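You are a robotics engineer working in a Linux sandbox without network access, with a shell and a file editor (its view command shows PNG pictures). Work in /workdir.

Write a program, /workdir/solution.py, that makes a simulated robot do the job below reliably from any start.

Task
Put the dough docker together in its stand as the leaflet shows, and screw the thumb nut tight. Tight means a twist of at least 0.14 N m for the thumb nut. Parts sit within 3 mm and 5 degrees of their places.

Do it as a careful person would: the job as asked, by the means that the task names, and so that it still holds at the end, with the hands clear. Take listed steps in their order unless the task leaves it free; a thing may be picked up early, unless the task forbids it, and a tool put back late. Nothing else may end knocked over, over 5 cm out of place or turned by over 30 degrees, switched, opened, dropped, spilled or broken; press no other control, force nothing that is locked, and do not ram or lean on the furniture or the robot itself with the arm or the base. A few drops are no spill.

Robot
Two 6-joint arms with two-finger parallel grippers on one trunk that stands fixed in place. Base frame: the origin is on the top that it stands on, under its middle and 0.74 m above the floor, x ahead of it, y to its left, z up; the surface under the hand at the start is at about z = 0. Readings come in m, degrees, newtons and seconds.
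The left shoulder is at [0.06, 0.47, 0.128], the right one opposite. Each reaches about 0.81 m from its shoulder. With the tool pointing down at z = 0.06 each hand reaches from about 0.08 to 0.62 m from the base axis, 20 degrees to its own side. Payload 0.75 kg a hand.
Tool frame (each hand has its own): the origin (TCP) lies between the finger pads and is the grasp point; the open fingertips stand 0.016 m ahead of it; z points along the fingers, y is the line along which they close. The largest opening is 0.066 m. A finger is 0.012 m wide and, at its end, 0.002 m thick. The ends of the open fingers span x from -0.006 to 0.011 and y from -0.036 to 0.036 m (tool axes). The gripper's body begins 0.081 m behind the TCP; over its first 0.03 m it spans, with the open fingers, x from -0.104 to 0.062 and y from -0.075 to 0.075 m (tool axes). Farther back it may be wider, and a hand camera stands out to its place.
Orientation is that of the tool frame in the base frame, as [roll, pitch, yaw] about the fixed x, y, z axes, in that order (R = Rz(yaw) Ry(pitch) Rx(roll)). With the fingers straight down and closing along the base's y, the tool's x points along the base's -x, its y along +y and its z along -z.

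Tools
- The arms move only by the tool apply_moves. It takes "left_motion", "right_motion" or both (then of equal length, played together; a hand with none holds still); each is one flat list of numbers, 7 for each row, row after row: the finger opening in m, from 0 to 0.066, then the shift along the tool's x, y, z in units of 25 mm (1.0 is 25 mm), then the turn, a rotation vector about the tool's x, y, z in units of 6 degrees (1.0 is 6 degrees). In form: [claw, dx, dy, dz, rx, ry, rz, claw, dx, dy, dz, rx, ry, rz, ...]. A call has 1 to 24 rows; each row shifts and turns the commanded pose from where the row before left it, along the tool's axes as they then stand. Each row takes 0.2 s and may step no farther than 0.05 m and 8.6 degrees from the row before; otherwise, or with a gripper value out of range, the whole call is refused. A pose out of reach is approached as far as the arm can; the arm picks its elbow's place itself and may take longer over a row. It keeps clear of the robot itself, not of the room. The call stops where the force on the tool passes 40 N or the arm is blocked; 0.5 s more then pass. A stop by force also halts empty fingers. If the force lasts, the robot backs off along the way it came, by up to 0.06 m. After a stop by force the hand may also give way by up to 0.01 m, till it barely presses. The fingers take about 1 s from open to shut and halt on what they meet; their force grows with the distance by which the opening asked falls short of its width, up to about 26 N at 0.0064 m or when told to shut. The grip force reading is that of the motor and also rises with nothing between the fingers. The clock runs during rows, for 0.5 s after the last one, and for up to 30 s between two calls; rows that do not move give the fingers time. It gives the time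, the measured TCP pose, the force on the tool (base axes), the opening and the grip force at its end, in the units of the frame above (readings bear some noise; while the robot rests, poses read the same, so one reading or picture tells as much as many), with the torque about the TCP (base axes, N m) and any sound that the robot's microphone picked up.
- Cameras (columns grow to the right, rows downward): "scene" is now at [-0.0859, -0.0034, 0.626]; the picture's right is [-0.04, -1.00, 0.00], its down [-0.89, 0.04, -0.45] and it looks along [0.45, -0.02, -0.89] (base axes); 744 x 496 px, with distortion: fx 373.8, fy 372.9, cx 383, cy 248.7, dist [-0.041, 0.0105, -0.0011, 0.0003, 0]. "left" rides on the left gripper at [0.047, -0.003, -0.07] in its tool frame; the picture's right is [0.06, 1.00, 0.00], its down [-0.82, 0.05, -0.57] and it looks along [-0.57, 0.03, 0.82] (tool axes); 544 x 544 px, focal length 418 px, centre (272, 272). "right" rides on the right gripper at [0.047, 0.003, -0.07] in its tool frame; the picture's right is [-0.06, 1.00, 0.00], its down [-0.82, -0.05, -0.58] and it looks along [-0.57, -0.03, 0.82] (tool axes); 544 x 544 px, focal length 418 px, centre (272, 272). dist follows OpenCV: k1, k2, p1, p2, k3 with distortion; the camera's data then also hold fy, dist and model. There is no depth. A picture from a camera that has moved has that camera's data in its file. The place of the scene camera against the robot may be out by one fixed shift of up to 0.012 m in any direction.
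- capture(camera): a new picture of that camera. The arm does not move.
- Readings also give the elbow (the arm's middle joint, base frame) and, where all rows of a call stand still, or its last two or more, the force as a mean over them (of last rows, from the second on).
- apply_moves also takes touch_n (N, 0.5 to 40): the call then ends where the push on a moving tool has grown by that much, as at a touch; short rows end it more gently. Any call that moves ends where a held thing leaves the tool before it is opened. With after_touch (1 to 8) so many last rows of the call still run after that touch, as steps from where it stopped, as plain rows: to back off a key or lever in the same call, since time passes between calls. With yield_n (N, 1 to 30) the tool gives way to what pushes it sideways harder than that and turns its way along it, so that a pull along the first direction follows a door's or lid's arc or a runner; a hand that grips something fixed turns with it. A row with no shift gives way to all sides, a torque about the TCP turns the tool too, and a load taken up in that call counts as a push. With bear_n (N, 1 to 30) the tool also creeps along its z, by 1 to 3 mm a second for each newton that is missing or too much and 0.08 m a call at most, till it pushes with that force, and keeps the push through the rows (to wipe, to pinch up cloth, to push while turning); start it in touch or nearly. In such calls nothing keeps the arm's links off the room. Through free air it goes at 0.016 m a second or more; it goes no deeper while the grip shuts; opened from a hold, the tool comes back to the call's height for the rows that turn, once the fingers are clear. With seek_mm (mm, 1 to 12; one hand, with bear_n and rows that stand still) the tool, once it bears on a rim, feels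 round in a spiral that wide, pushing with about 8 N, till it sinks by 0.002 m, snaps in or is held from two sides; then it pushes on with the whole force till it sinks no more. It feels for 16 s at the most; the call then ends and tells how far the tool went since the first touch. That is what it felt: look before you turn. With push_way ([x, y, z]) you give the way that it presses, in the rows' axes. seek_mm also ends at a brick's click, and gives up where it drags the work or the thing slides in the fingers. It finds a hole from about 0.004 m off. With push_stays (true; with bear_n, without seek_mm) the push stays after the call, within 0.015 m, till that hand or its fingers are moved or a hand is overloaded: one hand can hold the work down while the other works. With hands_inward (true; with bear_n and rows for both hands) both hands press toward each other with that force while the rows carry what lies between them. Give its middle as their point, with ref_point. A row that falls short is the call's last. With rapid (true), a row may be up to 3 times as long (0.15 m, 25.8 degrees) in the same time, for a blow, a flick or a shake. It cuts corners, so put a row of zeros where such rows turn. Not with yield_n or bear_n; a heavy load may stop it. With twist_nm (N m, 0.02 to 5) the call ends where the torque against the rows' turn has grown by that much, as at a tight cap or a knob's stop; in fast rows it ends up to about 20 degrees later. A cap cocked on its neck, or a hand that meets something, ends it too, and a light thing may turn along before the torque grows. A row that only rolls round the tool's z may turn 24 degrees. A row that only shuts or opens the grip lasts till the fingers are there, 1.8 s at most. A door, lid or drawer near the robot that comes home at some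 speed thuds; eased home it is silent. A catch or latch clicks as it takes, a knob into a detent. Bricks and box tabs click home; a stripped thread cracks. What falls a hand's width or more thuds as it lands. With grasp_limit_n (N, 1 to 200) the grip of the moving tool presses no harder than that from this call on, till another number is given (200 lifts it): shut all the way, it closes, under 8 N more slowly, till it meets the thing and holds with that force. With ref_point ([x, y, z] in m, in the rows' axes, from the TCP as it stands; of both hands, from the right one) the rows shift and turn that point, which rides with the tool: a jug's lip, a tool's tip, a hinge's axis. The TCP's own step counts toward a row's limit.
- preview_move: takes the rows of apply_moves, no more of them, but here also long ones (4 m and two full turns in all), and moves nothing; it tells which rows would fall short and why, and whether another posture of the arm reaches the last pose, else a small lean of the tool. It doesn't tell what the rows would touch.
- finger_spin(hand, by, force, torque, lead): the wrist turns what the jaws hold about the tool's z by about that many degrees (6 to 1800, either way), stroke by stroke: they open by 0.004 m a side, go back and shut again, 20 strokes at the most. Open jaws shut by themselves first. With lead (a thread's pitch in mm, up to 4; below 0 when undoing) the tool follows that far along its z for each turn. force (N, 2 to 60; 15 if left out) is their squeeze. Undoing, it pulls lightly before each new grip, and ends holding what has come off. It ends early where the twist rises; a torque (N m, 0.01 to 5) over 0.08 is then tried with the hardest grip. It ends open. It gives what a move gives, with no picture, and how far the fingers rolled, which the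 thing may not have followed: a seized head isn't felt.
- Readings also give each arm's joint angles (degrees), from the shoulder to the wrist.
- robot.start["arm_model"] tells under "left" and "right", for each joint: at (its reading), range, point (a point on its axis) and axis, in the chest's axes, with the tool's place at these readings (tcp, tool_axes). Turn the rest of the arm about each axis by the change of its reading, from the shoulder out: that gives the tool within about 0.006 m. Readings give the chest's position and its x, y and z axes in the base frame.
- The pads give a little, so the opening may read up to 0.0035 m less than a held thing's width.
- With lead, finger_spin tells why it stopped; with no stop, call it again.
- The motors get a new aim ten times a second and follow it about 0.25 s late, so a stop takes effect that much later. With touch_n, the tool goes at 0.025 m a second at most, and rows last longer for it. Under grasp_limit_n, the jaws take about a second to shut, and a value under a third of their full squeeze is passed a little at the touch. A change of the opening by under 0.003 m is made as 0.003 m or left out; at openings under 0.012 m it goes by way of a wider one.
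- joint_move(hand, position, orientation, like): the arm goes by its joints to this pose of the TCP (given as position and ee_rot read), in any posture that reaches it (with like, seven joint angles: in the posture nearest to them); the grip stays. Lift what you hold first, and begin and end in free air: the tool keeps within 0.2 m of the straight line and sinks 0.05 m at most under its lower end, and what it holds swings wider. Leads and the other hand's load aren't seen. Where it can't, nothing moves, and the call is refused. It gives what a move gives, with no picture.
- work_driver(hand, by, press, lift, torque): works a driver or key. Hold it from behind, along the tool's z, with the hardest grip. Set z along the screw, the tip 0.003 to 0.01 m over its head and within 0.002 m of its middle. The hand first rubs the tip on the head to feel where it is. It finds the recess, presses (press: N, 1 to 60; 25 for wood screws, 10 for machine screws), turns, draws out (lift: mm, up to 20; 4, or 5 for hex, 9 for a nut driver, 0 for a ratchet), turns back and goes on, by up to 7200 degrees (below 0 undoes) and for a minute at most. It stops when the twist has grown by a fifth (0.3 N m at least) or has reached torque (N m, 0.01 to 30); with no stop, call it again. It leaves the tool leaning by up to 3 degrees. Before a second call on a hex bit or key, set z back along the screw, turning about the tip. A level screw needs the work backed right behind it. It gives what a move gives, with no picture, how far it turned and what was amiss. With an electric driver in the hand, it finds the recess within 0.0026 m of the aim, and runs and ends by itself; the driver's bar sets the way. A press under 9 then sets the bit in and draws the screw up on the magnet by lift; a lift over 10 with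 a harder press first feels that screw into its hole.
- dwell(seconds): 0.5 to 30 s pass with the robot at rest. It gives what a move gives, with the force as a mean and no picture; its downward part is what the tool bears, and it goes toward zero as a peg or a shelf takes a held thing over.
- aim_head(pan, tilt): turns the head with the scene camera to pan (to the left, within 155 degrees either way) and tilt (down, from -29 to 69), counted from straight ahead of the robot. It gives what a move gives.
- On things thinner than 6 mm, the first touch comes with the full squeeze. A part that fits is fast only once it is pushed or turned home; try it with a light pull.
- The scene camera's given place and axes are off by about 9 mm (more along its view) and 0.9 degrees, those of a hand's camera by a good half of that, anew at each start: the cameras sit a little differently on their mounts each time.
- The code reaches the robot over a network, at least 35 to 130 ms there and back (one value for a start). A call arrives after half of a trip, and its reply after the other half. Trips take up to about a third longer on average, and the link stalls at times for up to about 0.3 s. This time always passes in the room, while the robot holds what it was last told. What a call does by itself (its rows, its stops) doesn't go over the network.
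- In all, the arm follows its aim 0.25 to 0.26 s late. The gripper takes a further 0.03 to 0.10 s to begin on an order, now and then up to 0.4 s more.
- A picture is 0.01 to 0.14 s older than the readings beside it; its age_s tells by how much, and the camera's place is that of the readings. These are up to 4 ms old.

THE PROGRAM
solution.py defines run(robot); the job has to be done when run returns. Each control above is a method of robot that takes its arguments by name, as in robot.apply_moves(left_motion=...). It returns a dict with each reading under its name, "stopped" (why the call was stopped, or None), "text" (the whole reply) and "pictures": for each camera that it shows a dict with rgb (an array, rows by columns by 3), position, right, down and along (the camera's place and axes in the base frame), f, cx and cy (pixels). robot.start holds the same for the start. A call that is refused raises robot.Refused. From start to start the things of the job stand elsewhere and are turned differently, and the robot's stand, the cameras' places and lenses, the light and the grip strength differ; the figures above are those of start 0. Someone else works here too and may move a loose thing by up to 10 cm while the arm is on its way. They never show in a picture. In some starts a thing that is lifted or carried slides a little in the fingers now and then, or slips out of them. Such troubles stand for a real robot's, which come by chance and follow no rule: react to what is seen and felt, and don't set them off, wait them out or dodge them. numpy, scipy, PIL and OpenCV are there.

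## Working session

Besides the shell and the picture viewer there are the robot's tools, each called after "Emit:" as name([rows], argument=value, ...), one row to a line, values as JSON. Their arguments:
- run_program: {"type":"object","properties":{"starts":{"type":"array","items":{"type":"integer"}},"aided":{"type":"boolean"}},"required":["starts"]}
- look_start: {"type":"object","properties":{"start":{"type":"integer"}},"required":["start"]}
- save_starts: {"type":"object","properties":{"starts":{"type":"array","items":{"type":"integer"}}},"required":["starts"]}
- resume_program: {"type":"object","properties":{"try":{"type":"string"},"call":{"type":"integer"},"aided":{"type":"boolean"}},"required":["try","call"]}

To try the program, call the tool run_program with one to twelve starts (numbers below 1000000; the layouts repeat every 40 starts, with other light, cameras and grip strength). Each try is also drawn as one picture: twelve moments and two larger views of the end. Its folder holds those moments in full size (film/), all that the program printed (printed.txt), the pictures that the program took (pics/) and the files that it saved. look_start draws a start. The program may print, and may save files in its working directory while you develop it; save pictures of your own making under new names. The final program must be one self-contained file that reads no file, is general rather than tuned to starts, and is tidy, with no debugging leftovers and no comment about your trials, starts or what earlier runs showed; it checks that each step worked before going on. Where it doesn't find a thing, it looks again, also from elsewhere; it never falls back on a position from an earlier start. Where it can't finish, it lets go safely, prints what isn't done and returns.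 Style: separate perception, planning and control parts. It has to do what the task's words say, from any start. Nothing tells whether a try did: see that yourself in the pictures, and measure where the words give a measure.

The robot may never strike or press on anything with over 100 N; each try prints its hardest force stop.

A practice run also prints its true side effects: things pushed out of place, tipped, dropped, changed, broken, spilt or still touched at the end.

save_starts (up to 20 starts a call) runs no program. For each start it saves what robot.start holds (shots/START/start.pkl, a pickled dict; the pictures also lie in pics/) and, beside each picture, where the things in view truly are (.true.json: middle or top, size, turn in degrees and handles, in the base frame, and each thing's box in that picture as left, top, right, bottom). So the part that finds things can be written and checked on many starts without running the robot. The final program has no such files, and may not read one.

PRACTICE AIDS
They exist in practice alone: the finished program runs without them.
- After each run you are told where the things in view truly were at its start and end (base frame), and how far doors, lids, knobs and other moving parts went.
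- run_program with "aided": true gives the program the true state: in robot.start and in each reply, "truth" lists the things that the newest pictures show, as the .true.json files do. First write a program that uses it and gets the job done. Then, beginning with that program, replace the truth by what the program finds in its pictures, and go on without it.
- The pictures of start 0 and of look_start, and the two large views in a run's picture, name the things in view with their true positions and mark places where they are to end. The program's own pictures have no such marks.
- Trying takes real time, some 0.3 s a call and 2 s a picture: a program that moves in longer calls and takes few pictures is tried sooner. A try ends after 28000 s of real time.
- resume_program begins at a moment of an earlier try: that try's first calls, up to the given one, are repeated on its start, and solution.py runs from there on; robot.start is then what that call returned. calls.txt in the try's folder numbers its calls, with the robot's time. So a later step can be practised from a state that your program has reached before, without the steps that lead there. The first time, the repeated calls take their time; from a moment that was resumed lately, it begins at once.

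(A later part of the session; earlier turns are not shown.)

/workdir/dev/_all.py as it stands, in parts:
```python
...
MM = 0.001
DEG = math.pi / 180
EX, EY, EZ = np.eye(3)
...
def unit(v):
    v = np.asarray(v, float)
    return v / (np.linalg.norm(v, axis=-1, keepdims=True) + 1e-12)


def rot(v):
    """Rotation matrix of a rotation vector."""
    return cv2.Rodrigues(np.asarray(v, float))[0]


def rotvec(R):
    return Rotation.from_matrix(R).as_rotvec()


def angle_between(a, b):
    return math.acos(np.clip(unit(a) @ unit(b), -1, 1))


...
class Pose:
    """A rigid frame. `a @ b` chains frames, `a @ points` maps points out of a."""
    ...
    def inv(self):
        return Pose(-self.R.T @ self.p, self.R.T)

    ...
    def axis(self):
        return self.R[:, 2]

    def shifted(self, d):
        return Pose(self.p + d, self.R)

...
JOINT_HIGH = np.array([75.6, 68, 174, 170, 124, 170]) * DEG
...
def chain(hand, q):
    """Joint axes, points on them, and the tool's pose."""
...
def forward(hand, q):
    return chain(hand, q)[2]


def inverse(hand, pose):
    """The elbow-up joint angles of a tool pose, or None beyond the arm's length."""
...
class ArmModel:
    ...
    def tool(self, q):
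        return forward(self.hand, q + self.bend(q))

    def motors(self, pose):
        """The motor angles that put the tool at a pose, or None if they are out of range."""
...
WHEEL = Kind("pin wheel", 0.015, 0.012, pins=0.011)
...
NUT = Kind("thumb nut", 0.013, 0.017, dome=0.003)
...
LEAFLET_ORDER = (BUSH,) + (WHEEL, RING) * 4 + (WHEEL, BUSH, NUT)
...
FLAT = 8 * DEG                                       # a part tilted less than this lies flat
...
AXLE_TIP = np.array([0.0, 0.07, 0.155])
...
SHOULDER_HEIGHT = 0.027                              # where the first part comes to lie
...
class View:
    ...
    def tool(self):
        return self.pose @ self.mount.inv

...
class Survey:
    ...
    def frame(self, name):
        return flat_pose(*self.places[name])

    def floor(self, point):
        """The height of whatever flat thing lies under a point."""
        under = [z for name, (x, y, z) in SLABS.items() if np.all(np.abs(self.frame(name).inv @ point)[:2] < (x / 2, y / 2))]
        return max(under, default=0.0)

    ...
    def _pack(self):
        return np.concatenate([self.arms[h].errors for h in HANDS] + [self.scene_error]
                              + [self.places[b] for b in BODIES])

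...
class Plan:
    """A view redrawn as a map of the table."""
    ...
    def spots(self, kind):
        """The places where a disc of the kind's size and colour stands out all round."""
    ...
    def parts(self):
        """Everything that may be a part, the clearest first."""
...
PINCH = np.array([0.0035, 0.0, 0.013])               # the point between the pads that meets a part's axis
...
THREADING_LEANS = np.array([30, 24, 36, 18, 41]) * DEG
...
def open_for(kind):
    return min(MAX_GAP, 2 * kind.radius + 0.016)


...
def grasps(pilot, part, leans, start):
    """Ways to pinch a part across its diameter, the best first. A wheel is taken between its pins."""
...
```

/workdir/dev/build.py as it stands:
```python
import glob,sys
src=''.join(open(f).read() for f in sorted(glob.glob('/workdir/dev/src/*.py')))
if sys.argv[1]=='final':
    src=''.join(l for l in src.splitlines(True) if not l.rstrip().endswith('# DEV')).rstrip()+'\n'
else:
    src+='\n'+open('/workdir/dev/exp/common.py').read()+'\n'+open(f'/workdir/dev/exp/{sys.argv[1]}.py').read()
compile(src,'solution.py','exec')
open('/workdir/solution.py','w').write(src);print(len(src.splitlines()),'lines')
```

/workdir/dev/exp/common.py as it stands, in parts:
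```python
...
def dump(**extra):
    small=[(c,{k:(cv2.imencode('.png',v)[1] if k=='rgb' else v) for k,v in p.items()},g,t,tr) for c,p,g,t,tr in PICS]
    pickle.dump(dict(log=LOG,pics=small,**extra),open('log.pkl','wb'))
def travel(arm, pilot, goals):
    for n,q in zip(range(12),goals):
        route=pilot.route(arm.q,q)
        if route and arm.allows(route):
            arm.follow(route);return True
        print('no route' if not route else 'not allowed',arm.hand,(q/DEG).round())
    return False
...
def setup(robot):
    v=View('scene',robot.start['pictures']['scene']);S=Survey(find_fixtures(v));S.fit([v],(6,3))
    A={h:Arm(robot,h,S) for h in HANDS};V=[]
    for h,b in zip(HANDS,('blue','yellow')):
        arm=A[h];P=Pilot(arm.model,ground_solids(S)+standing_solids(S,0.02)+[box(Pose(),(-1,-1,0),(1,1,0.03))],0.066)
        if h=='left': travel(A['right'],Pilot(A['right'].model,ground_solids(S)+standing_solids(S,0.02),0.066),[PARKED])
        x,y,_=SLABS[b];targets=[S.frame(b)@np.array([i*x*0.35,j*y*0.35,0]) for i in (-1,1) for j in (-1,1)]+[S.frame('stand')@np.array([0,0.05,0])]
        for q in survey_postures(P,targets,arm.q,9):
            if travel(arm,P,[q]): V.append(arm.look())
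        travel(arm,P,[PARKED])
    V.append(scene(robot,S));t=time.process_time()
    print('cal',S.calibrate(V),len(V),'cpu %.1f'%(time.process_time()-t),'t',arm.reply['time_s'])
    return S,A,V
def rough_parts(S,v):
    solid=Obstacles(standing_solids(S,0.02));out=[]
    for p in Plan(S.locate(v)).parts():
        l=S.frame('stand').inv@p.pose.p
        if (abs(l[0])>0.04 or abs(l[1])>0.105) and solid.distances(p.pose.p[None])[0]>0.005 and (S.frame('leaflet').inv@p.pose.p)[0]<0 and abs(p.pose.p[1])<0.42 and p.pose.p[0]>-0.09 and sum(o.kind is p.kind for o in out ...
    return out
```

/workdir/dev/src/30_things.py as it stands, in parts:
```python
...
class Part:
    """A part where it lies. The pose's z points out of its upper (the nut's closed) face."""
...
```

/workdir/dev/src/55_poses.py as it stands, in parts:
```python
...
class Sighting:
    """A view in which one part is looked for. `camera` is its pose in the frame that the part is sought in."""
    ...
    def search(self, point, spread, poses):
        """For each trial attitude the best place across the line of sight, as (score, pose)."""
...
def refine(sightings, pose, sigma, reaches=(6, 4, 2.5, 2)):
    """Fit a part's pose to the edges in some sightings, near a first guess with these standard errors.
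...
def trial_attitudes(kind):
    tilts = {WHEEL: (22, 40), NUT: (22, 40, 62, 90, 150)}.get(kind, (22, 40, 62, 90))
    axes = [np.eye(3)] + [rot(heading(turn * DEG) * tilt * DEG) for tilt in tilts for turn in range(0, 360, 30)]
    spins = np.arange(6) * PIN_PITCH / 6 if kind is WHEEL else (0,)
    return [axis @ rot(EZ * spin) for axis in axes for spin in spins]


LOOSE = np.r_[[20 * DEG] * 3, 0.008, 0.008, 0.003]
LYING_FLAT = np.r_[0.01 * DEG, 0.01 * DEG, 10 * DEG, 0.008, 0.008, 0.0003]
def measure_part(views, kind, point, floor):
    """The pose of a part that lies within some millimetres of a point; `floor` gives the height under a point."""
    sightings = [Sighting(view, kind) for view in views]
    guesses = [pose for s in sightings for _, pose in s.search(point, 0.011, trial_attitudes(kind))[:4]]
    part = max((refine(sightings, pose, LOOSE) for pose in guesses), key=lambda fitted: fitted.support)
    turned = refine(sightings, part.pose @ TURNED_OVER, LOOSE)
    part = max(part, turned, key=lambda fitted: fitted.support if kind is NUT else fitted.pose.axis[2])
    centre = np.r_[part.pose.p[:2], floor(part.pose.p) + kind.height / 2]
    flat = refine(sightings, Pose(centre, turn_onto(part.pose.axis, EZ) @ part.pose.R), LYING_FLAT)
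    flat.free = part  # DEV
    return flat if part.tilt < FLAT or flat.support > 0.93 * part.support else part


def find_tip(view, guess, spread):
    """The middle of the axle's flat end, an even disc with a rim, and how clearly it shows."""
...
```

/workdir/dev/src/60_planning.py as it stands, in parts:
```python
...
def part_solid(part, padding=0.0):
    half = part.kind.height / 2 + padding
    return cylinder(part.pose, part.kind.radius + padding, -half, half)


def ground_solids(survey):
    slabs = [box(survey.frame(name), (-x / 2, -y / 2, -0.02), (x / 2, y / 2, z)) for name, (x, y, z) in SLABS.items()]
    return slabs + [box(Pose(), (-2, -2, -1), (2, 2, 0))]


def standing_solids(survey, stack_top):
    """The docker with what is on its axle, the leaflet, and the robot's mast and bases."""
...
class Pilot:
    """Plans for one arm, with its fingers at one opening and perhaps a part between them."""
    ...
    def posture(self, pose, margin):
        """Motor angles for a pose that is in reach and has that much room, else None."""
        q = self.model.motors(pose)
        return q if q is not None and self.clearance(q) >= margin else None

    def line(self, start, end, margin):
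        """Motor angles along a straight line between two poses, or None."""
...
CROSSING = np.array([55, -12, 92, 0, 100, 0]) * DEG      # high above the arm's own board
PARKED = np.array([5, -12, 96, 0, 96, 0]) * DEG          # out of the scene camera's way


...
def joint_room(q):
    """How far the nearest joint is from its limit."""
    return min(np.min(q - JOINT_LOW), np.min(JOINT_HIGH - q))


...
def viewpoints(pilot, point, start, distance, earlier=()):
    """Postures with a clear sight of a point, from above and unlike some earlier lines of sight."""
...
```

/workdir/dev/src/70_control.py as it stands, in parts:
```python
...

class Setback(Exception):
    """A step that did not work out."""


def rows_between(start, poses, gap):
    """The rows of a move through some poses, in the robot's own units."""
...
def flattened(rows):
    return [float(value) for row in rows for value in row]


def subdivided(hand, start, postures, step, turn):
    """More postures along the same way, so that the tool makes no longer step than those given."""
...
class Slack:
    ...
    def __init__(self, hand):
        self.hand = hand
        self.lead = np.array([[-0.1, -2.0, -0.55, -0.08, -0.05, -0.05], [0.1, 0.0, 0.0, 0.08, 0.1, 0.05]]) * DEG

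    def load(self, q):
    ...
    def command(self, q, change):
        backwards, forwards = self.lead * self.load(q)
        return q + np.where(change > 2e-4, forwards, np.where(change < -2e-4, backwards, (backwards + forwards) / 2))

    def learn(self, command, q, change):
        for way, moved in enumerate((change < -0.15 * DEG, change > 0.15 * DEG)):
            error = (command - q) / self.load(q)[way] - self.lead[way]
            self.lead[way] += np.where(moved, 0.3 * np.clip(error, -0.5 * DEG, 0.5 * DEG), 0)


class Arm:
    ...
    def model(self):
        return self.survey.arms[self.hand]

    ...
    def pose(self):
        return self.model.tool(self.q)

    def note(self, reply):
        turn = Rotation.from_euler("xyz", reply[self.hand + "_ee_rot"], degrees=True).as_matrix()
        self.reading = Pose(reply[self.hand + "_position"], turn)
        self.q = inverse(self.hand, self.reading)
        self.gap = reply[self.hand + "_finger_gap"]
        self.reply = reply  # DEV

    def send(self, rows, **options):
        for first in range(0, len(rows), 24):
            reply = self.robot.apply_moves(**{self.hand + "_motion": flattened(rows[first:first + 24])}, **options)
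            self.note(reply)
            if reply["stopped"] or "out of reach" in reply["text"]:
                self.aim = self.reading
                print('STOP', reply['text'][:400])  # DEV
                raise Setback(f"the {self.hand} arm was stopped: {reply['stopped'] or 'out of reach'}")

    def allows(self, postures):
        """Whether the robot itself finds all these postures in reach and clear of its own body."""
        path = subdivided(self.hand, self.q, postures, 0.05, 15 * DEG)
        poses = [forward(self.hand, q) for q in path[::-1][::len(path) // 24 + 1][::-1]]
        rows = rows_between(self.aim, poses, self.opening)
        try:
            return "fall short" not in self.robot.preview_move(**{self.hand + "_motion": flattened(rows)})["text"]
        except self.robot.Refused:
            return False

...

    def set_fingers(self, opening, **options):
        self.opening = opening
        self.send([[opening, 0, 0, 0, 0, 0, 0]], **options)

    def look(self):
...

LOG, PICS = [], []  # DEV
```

View /workdir/view/a.png

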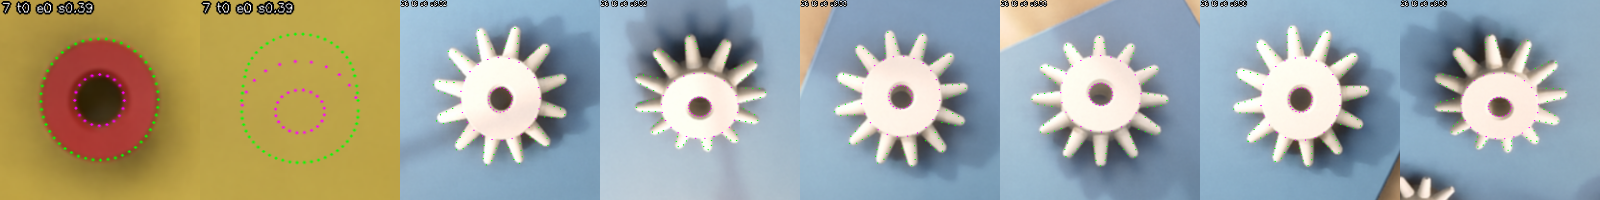

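```bash
cd /workdir/dev && python3 - <<'E'
s=open('src/70_control.py').read()
a=s.index('    def allows(');b=s.index('    def set_fingers')
s=s[:a]+'''    def commands(self, postures, speed):
        """The postures that the arm passes row by row, and those that it has to be told for that."""
        path = subdivided(self.hand, self.q, postures, 0.2 * speed, 7.5 * DEG)
        led = [self.slack.command(b, b - a) for a, b in zip([self.q] + path, path)]
        return path, subdivided(self.hand, inverse(self.hand, self.aim), led, 0.047, 8.3 * DEG)

    def allows(self, postures):
        """Whether the robot itself finds all these postures in reach and clear of its own body."""
        commands = self.commands(postures, TRAVEL_SPEED)[1]
        poses = [forward(self.hand, q) for q in commands[::-1][::len(commands) // 24 + 1][::-1]]
        rows = rows_between(self.aim, poses, self.opening)
        try:
            return "fall short" not in self.robot.preview_move(**{self.hand + "_motion": flattened(rows)})["text"]
        except self.robot.Refused:
            return False

    def follow(self, postures, speed=TRAVEL_SPEED):
        """Pass through some postures, leading each joint by its slack."""
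        path, commands = self.commands(postures, speed)
        poses = [forward(self.hand, q) for q in commands]
        rows, before = rows_between(self.aim, poses, self.opening), self.q
        self.aim = poses[-1]
        self.send(rows)
        last_change = path[-1] - ([before] + path)[-2]
        self.slack.learn(commands[-1], self.q, np.where(last_change * (self.q - before) > 0, self.q - before, 0))
        LOG.append((self.hand, self.reply['time_s'], before, path[-1], commands[-1], self.q, speed, len(rows)))  # DEV

    def synchronise(self):
        """Make the robot's commanded pose the one that is kept here."""
        angles = Rotation.from_matrix(self.aim.R).as_euler("xyz", degrees=True)
        self.note(self.robot.joint_move(hand=self.hand, position=flattened([self.aim.p]), orientation=flattened([angles])))

    def miss(self, goal, point, tolerance):
        """How far a point of the tool and its attitude are from a goal, in units of their tolerances."""
        return np.r_[goal @ point - self.pose @ point, rotvec(goal.R @ self.pose.R.T)] / tolerance

    def nudge(self, goal, point, tolerance, speed=0.03):
        """One short step to a goal, with the coarse shoulder and elbow only where they do more good than harm."""
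        axes, joints, _ = chain(self.hand, self.q)
        effect = np.c_[np.cross(axes, self.pose @ point - joints), axes].T / tolerance[:, None]
        miss, options = self.miss(goal, point, tolerance), []
        for used in itertools.product((1,), (0, 1), (0, 1), (1,), (1,), (1,)):
            J = effect * used
            change = np.linalg.solve(J.T @ J + np.eye(6) * 100, J.T @ miss)
            if np.all((self.q + change < JOINT_HIGH + 0.3 * DEG) | (change < 0)) or not options:
                scatter = np.where(change * self.slack.direction > 0, 0.08, 0.2) * DEG * used
                options.append((np.sum((J @ change - miss) ** 2) + np.sum((effect * scatter) ** 2), change))
        self.follow([self.q + min(options, key=lambda option: option[0])[1]], speed)

    def settle(self, goal, point, tolerance, tries=5):
        for _ in range(tries):
            if np.abs(self.miss(goal, point, tolerance)).max() < 1:
                break
            self.nudge(goal, point, tolerance)
            say('  settle', (self.miss(goal, point, tolerance) * tolerance / np.r_[[MM] * 3, [DEG] * 3]).round(1))  # DEV
        return np.abs(self.miss(goal, point, tolerance)).max() < 2

'''+s[b:]
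s=s.replace('''class Setback(Exception):''','''TRAVEL_SPEED = 0.17


def within(across, height, degrees):
    """Tolerances for a pose: level, upright and in attitude."""
    return np.r_[across, across, height, [degrees * DEG] * 3]


class Setback(Exception):''')
s=s.replace('''        self.hand = hand
        self.lead =''','''        self.hand = hand
        self.direction = np.zeros(6)
        self.lead =''')
s=s.replace('''            self.lead[way] += np.where(moved, 0.3 * np.clip(error, -0.5 * DEG, 0.5 * DEG), 0)
''','''            self.lead[way] += np.where(moved, 0.5 * np.clip(error, -0.6 * DEG, 0.6 * DEG), 0)
            self.direction[moved] = 2 * way - 1
''')
s=s.replace("LOG, PICS = [], []  # DEV\n","LOG, PICS = [], []  # DEV\ndef say(*a): open('say.txt', 'a').write(' '.join(map(str, ('%.0f' % (LOG[-1][1] if LOG else 0), '#%d' % (len(PICS) - 1)) + a)) + '\\n')  # DEV\n")
s=s.replace("print('STOP', reply['text'][:400])","say('STOP', reply['stopped'], [l for l in reply['text'].splitlines() if 'reach' in l or 'joint' in l])")
open('src/70_control.py','w').write(s)
s=open('src/55_poses.py').read()
a=s.index('    centre = np.r_');b=s.index('    flat.free')
s=s[:a]+'''    point = np.r_[part.pose.p[:2], floor(part.pose.p) + kind.height / 2]
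    level = sightings[-1].search(point, 0.006, trial_attitudes(kind)[:6 if kind is WHEEL else 1])[0][1]
    flat = refine(sightings, Pose(np.r_[level.p[:2], point[2]], level.R), LYING_FLAT)
'''+s[b:]
open('src/55_poses.py','w').write(s)
s=open('src/60_planning.py').read()
s=s.replace("PARKED = np.array([5, -12, 96, 0, 96, 0]) * DEG          # out of the scene camera's way\n","PARKED = np.array([35, -12, 94, 0, 98, 0]) * DEG         # out of the scene camera's way\n")
open('src/60_planning.py','w').write(s)
s=open('exp/common.py').read()
s=s.replace("        print('no route'","        say('no route'")
s=s.replace("""        if h=='left': travel(A['right'],Pilot(A['right'].model,ground_solids(S)+standing_solids(S,0.02),0.066),[PARKED])
""","""        if h=='left':
            for a in A.values(): travel(a,Pilot(a.model,ground_solids(S)+standing_solids(S,0.02),0.066),[PARKED]);a.synchronise()
""").replace("print('cal'","say('cal'")
open('exp/common.py','w').write(s)
E
cat > exp/e2.py <<'E'
def mm(v): return (np.asarray(v)/MM).round(1)
def desc(p): return '%s p%s lean %.1f roll %.1f s%.2f'%(p.kind.name,mm(p.pose.p),math.atan2(p.pose.axis[0],-p.pose.axis[2])/DEG,math.asin(p.pose.axis[1])/DEG,p.support)
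def tr(arm,kind,near):
    T=[t for t in arm.reply.get('truth',[]) if t['name']==kind.name] if isinstance(arm.reply.get('truth'),list) else []
    if not T: return None
    t=min(T,key=lambda t:np.linalg.norm(np.array(t['centre'])-near));return t['centre'],t['tilt']
def run(robot):
    try:
        S,A,V=setup(robot);parts=rough_parts(S,V[-1]);top=SHOULDER_HEIGHT;tip=S.frame('stand')@AXLE_TIP
        for kind in LEAFLET_ORDER:
            h='left' if kind is WHEEL else 'right';arm=A[h]
            p=max((p for p in parts if p.kind is kind),key=lambda p:p.pose.p[0]);parts.remove(p)
            solids=ground_solids(S)+standing_solids(S,top)+[part_solid(o,0.004) for o in parts]
            P=Pilot(arm.model,solids,0.066);arm.opening=open_for(kind)
            travel(arm,P,viewpoints(P,p.pose.p,arm.q,0.15));v=arm.look()
            c=max(Plan(v).spots(kind),key=lambda o:o.support-5*np.linalg.norm(o.pose.p-p.pose.p))
            part=measure_part([v],kind,c.pose.p,S.floor);say('=====',kind.name,mm(part.pose.p),'tilt %.0f s%.2f'%(part.tilt/DEG,part.support))
            P=Pilot(arm.model,solids,open_for(kind))
            for g in grasps(P,part,THREADING_LEANS,arm.q):
                if travel(arm,Pilot(arm.model,solids+[part_solid(part)],open_for(kind)),[arm.model.motors(g.free)]): break
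            v2=arm.look();new=refine([Sighting(v,kind),Sighting(v2,kind)],part.pose,LYING_FLAT if part.tilt<FLAT else LOOSE,(10,6,4,2.5,2))
            say('again',mm(new.pose.p-part.pose.p),'s%.2f'%new.support)
            goal=g.tool.shifted(new.pose.p-part.pose.p)
            arm.follow(P.line(arm.pose,goal.shifted(0.004*unit(g.free.p-g.tool.p)),-0.003),0.06)
            say('  line',mm(goal@PINCH-arm.pose@PINCH))
            arm.settle(goal,PINCH,within(0.0012,0.0007,2))
            exp=Part(kind,arm.pose.inv@new.pose);arm.set_fingers(0.0);say('gap',mm(arm.gap),arm.reply[h+'_finger_force'],'expect',desc(exp))
            P=Pilot(arm.model,solids,arm.gap)
            arm.follow(P.line(arm.pose,arm.pose.shifted(0.045*EZ),-0.004) or P.line(arm.pose,g.free,-0.004),0.08)
            v=arm.look();HELD=np.r_[[4*DEG]*3,[0.002]*3]
            if kind is WHEEL: pass
            exp.pose.p[1]=0
            held=refine([Sighting(v,kind,v.mount)],exp.pose,HELD,(10,6,4,2.5,2));say('held',desc(held),'gap',mm(arm.gap),tr(arm,kind,arm.pose.p),'tilt %.1f'%(angle_between((arm.pose@held.pose).axis,EZ)/DEG))
            P=Pilot(arm.model,solids,arm.gap,held);opts=[]
            for turn in range(0,360,15):
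                over=Pose(tip+EZ*(kind.height/2+0.004),rot(EZ*turn*DEG))@held.pose.inv
                aside=over.shifted(0.016*EZ-unit(over.R[:,0]*(1,1,0))*(kind.radius*1.2+0.01))
                q=P.posture(aside,0.01);q2=arm.model.motors(over.shifted(-0.03*EZ))
                if q is not None and q2 is not None: opts.append((abs(q[5])*0.1+abs(q[3])+max(0,6-joint_room(q2)/DEG),turn,q,over))
            _,turn,q,over=min(opts,key=lambda o:o[0]);travel(arm,P,[q]);v=arm.look()
            held2=refine([Sighting(v,kind,v.mount)],held.pose,HELD/2);t,cl=find_tip(v,tip,0.006)
            say('at axle',(q/DEG).round(),desc(held2),'tip',mm(t-tip),'%.1f'%cl);held=held2
            goal=over.shifted(t+EZ*(kind.height/2+0.004)-over@held.pose.p);pt=held.pose.p
            arm.follow([arm.model.motors(goal.shifted(0.005*EZ))],0.06);say('  line',mm(goal@pt-arm.pose@pt))
            arm.settle(goal,pt,within(0.0004,0.0015,1.5));arm.look()
            for d in (0.007,0.011) if kind is NUT else (0.008,0.014,0.024,0.034):
                g2=goal.shifted(-d*EZ)
                if (g2@pt)[2]-kind.height/2<top-0.001 and d>0.012: g2=g2.shifted(EZ*(top+0.001+kind.height/2-(g2@pt)[2]))
                arm.nudge(g2,pt,within(0.0004,0.0015,1.5));say('  down',d,mm(g2@pt-arm.pose@pt),arm.reply[h+'_contact_force'])
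                if d in (0.011,0.014): v=arm.look();say('  in',desc(refine([Sighting(v,kind,v.mount)],held.pose,HELD)),tr(arm,kind,arm.pose.p))
            arm.set_fingers(open_for(kind));P=Pilot(arm.model,solids,open_for(kind))
            out=arm.pose.shifted(-0.02*arm.pose.axis+0.03*EZ+EZ*max(0,tip[2]-arm.pose.p[2]))
            arm.follow([arm.model.motors(out)],0.08);arm.look();top+=kind.height
            say('released',tr(arm,kind,tip*(1,1,0)+EZ*top),'expected z',top-kind.height/2,[l for l in arm.reply['text'].splitlines() if 'sound' in l or 'thud' in l])
            travel(arm,Pilot(arm.model,ground_solids(S)+standing_solids(S,min(top,0.14)),0.066),[PARKED])
    except Exception: traceback.print_exc()
    dump(cal=S._pack())
    pickle.dump({h:(a.aim.p,a.aim.R,a.slack.lead,a.picture_shift) for h,a in A.items()},open('arms.pkl','wb'))
E
python3 build.py e2
```

```text
1329 lines
```

Emit:
run_program(starts=[1,9], aided=true)

```text
start 1: the program ran to its end; ended at 341 s after 316 calls; force stops 0; side effects: none; picture: runs/012_start1/film.png
truly, at the start (base frame, m): end bush middle [0.096, -0.175, 0.013], turned 79.0 degrees; pin wheel middle [0.002, 0.264, 0.014], turned 75.0 degrees; spacer ring middle [0.186, -0.296, 0.013], turned 94.0 degrees; pin wheel middle [0.083, 0.272, 0.014], turned -21.0 degrees; spacer ring middle [0.051, -0.302, 0.013], turned 172.0 degrees; pin wheel middle [0.117, 0.193, 0.014], turned -90.0 degrees; spacer ring middle [0.051, -0.183, 0.013], turned 143.0 degrees; pin wheel middle [0.162, 0.287, 0.014], turned -90.0 degrees; spacer ring middle [0.05, -0.225, 0.013], turned 66.0 degrees; pin wheel middle [0.201, 0.205, 0.014], turned 83.0 degrees; end bush middle [-0.01, -0.265, 0.013], turned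 -68.0 degrees; thumb nut middle [0.145, -0.283, 0.017], turned 0.0 degrees; dough docker leaflet middle [0.388, -0.065, 0.133], turned -94.0 degrees; docker handle middle [0.167, -0.024, 0.084], turned -90.0 degrees; docker stand middle [0.167, -0.01, 0.045], turned -90.0 degrees; blue wheel board middle [0.117, 0.24, 0.004], turned -90.0 degrees
truly, at the end (base frame, m): pin wheel middle [0.002, 0.264, 0.014], turned 75.0 degrees; pin wheel middle [0.083, 0.272, 0.014], turned -21.0 degrees; pin wheel middle [0.167, 0.061, 0.073], turned -22.0 degrees; spacer ring middle [0.051, -0.19, 0.013], turned 144.0 degrees; pin wheel middle [-0.02, 0.141, 0.012], turned -142.0 degrees; spacer ring middle [0.051, -0.232, 0.013], turned 67.0 degrees; pin wheel middle [0.167, 0.06, 0.041], turned 106.0 degrees; end bush middle [-0.008, -0.274, 0.013], turned -67.0 degrees; thumb nut middle [0.147, -0.288, 0.017], turned 2.0 degrees; yellow parts board middle [0.109, -0.244, 0.004], turned -87.0 degrees; docker handle middle [0.167, -0.024, 0.084], turned -90.0 degrees; docker stand middle [0.167, -0.01, 0.045], turned -90.0 degrees; dough docker leaflet middle [0.388, -0.065, 0.133], turned -94.0 degrees; blue wheel board middle [0.117, 0.24, 0.004], turned -90.0 degrees; napkin middle [0.312, -0.521, 0.016], its own corners [[0.353, -0.553, 0.001], [0.301, -0.612, 0.016], [0.208, -0.491, 0.001], [0.41, -0.395, 0.001]], 34% lying open
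Traceback (most recent call last):
  File "solution.py", line 1295, in run
    arm.follow(P.line(arm.pose,goal.shifted(0.004*unit(g.free.p-g.tool.p)),-0.003),0.06)
    ~~~~~~~~~~^^^^^^^^^^^^^^^^^^^^^^^^^^^^^^^^^^^^^^^^^^^^^^^^^^^^^^^^^^^^^^^^^^^^^^^^^^
  File "solution.py", line 1181, in follow
    path, commands = self.commands(postures, speed)
                     ~~~~~~~~~~~~~^^^^^^^^^^^^^^^^^
  File "solution.py", line 1165, in commands
    path = subdivided(self.hand, self.q, postures, 0.2 * speed, 7.5 * DEG)
  File "solution.py", line 1094, in subdivided
    for a, b in zip([start] + postures, postures):
                    ~~~~~~~~^~~~~~~~~~
TypeError: can only concatenate list (not "NoneType") to list

start 9: the program ran to its end; ended at 566 s after 531 calls; force stops 0; side effects: none; picture: runs/012_start9/film.png
truly, at the start (base frame, m): end bush middle [0.088, -0.174, 0.013], turned 57.0 degrees; pin wheel middle [0.033, 0.237, 0.014], turned -39.0 degrees; spacer ring middle [0.287, -0.238, 0.013], turned 76.0 degrees; pin wheel middle [0.137, 0.294, 0.014], turned 156.0 degrees; spacer ring middle [0.179, -0.302, 0.013], turned -7.0 degrees; pin wheel middle [0.169, 0.208, 0.014], turned 83.0 degrees; spacer ring middle [0.189, -0.16, 0.013], turned 29.0 degrees; pin wheel middle [0.212, 0.287, 0.014], turned -90.0 degrees; spacer ring middle [0.132, -0.248, 0.013], turned -75.0 degrees; pin wheel middle [0.255, 0.193, 0.014], turned -90.0 degrees; end bush middle [0.085, -0.286, 0.013], turned -151.0 degrees; thumb nut middle [0.232, -0.27, 0.017], turned -74.0 degrees; docker handle middle [0.217, -0.024, 0.084], turned -90.0 degrees; dough docker leaflet middle [0.432, -0.01, 0.133], turned -95.0 degrees; docker stand middle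 [0.217, -0.01, 0.045], turned -90.0 degrees; blue wheel board middle [0.167, 0.24, 0.004], turned -90.0 degrees
truly, at the end (base frame, m): end bush middle [0.217, 0.06, 0.03], turned -30.0 degrees; pin wheel middle [0.217, 0.059, 0.118], turned -28.0 degrees; pin wheel middle [0.217, 0.06, 0.096], turned -72.0 degrees; pin wheel middle [0.217, 0.06, 0.075], turned -164.0 degrees; spacer ring middle [0.101, -0.194, 0.013], turned 14.0 degrees; pin wheel middle [0.217, 0.06, 0.063], turned 16.0 degrees; pin wheel middle [0.217, 0.06, 0.041], turned 78.0 degrees; end bush middle [0.217, 0.059, 0.129], turned 87.0 degrees; thumb nut middle [0.217, 0.06, 0.161], turned 140.0 degrees; blue wheel board middle [0.167, 0.24, 0.004], turned -90.0 degrees; yellow parts board middle [0.157, -0.232, 0.004], turned -84.0 degrees; napkin middle [0.362, -0.521, 0.016], its own corners [[0.403, -0.553, 0.001], [0.351, -0.612, 0.016], [0.258, -0.491, 0.001], [0.46, -0.395, 0.001]], 34% lying open; docker handle middle [0.217, -0.025, 0.084], turned -90.0 degrees; dough docker leaflet middle [0.432, -0.01, 0.133], turned -95.0 degrees; docker stand middle [0.217, -0.01, 0.045], turned -90.0 degrees
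```

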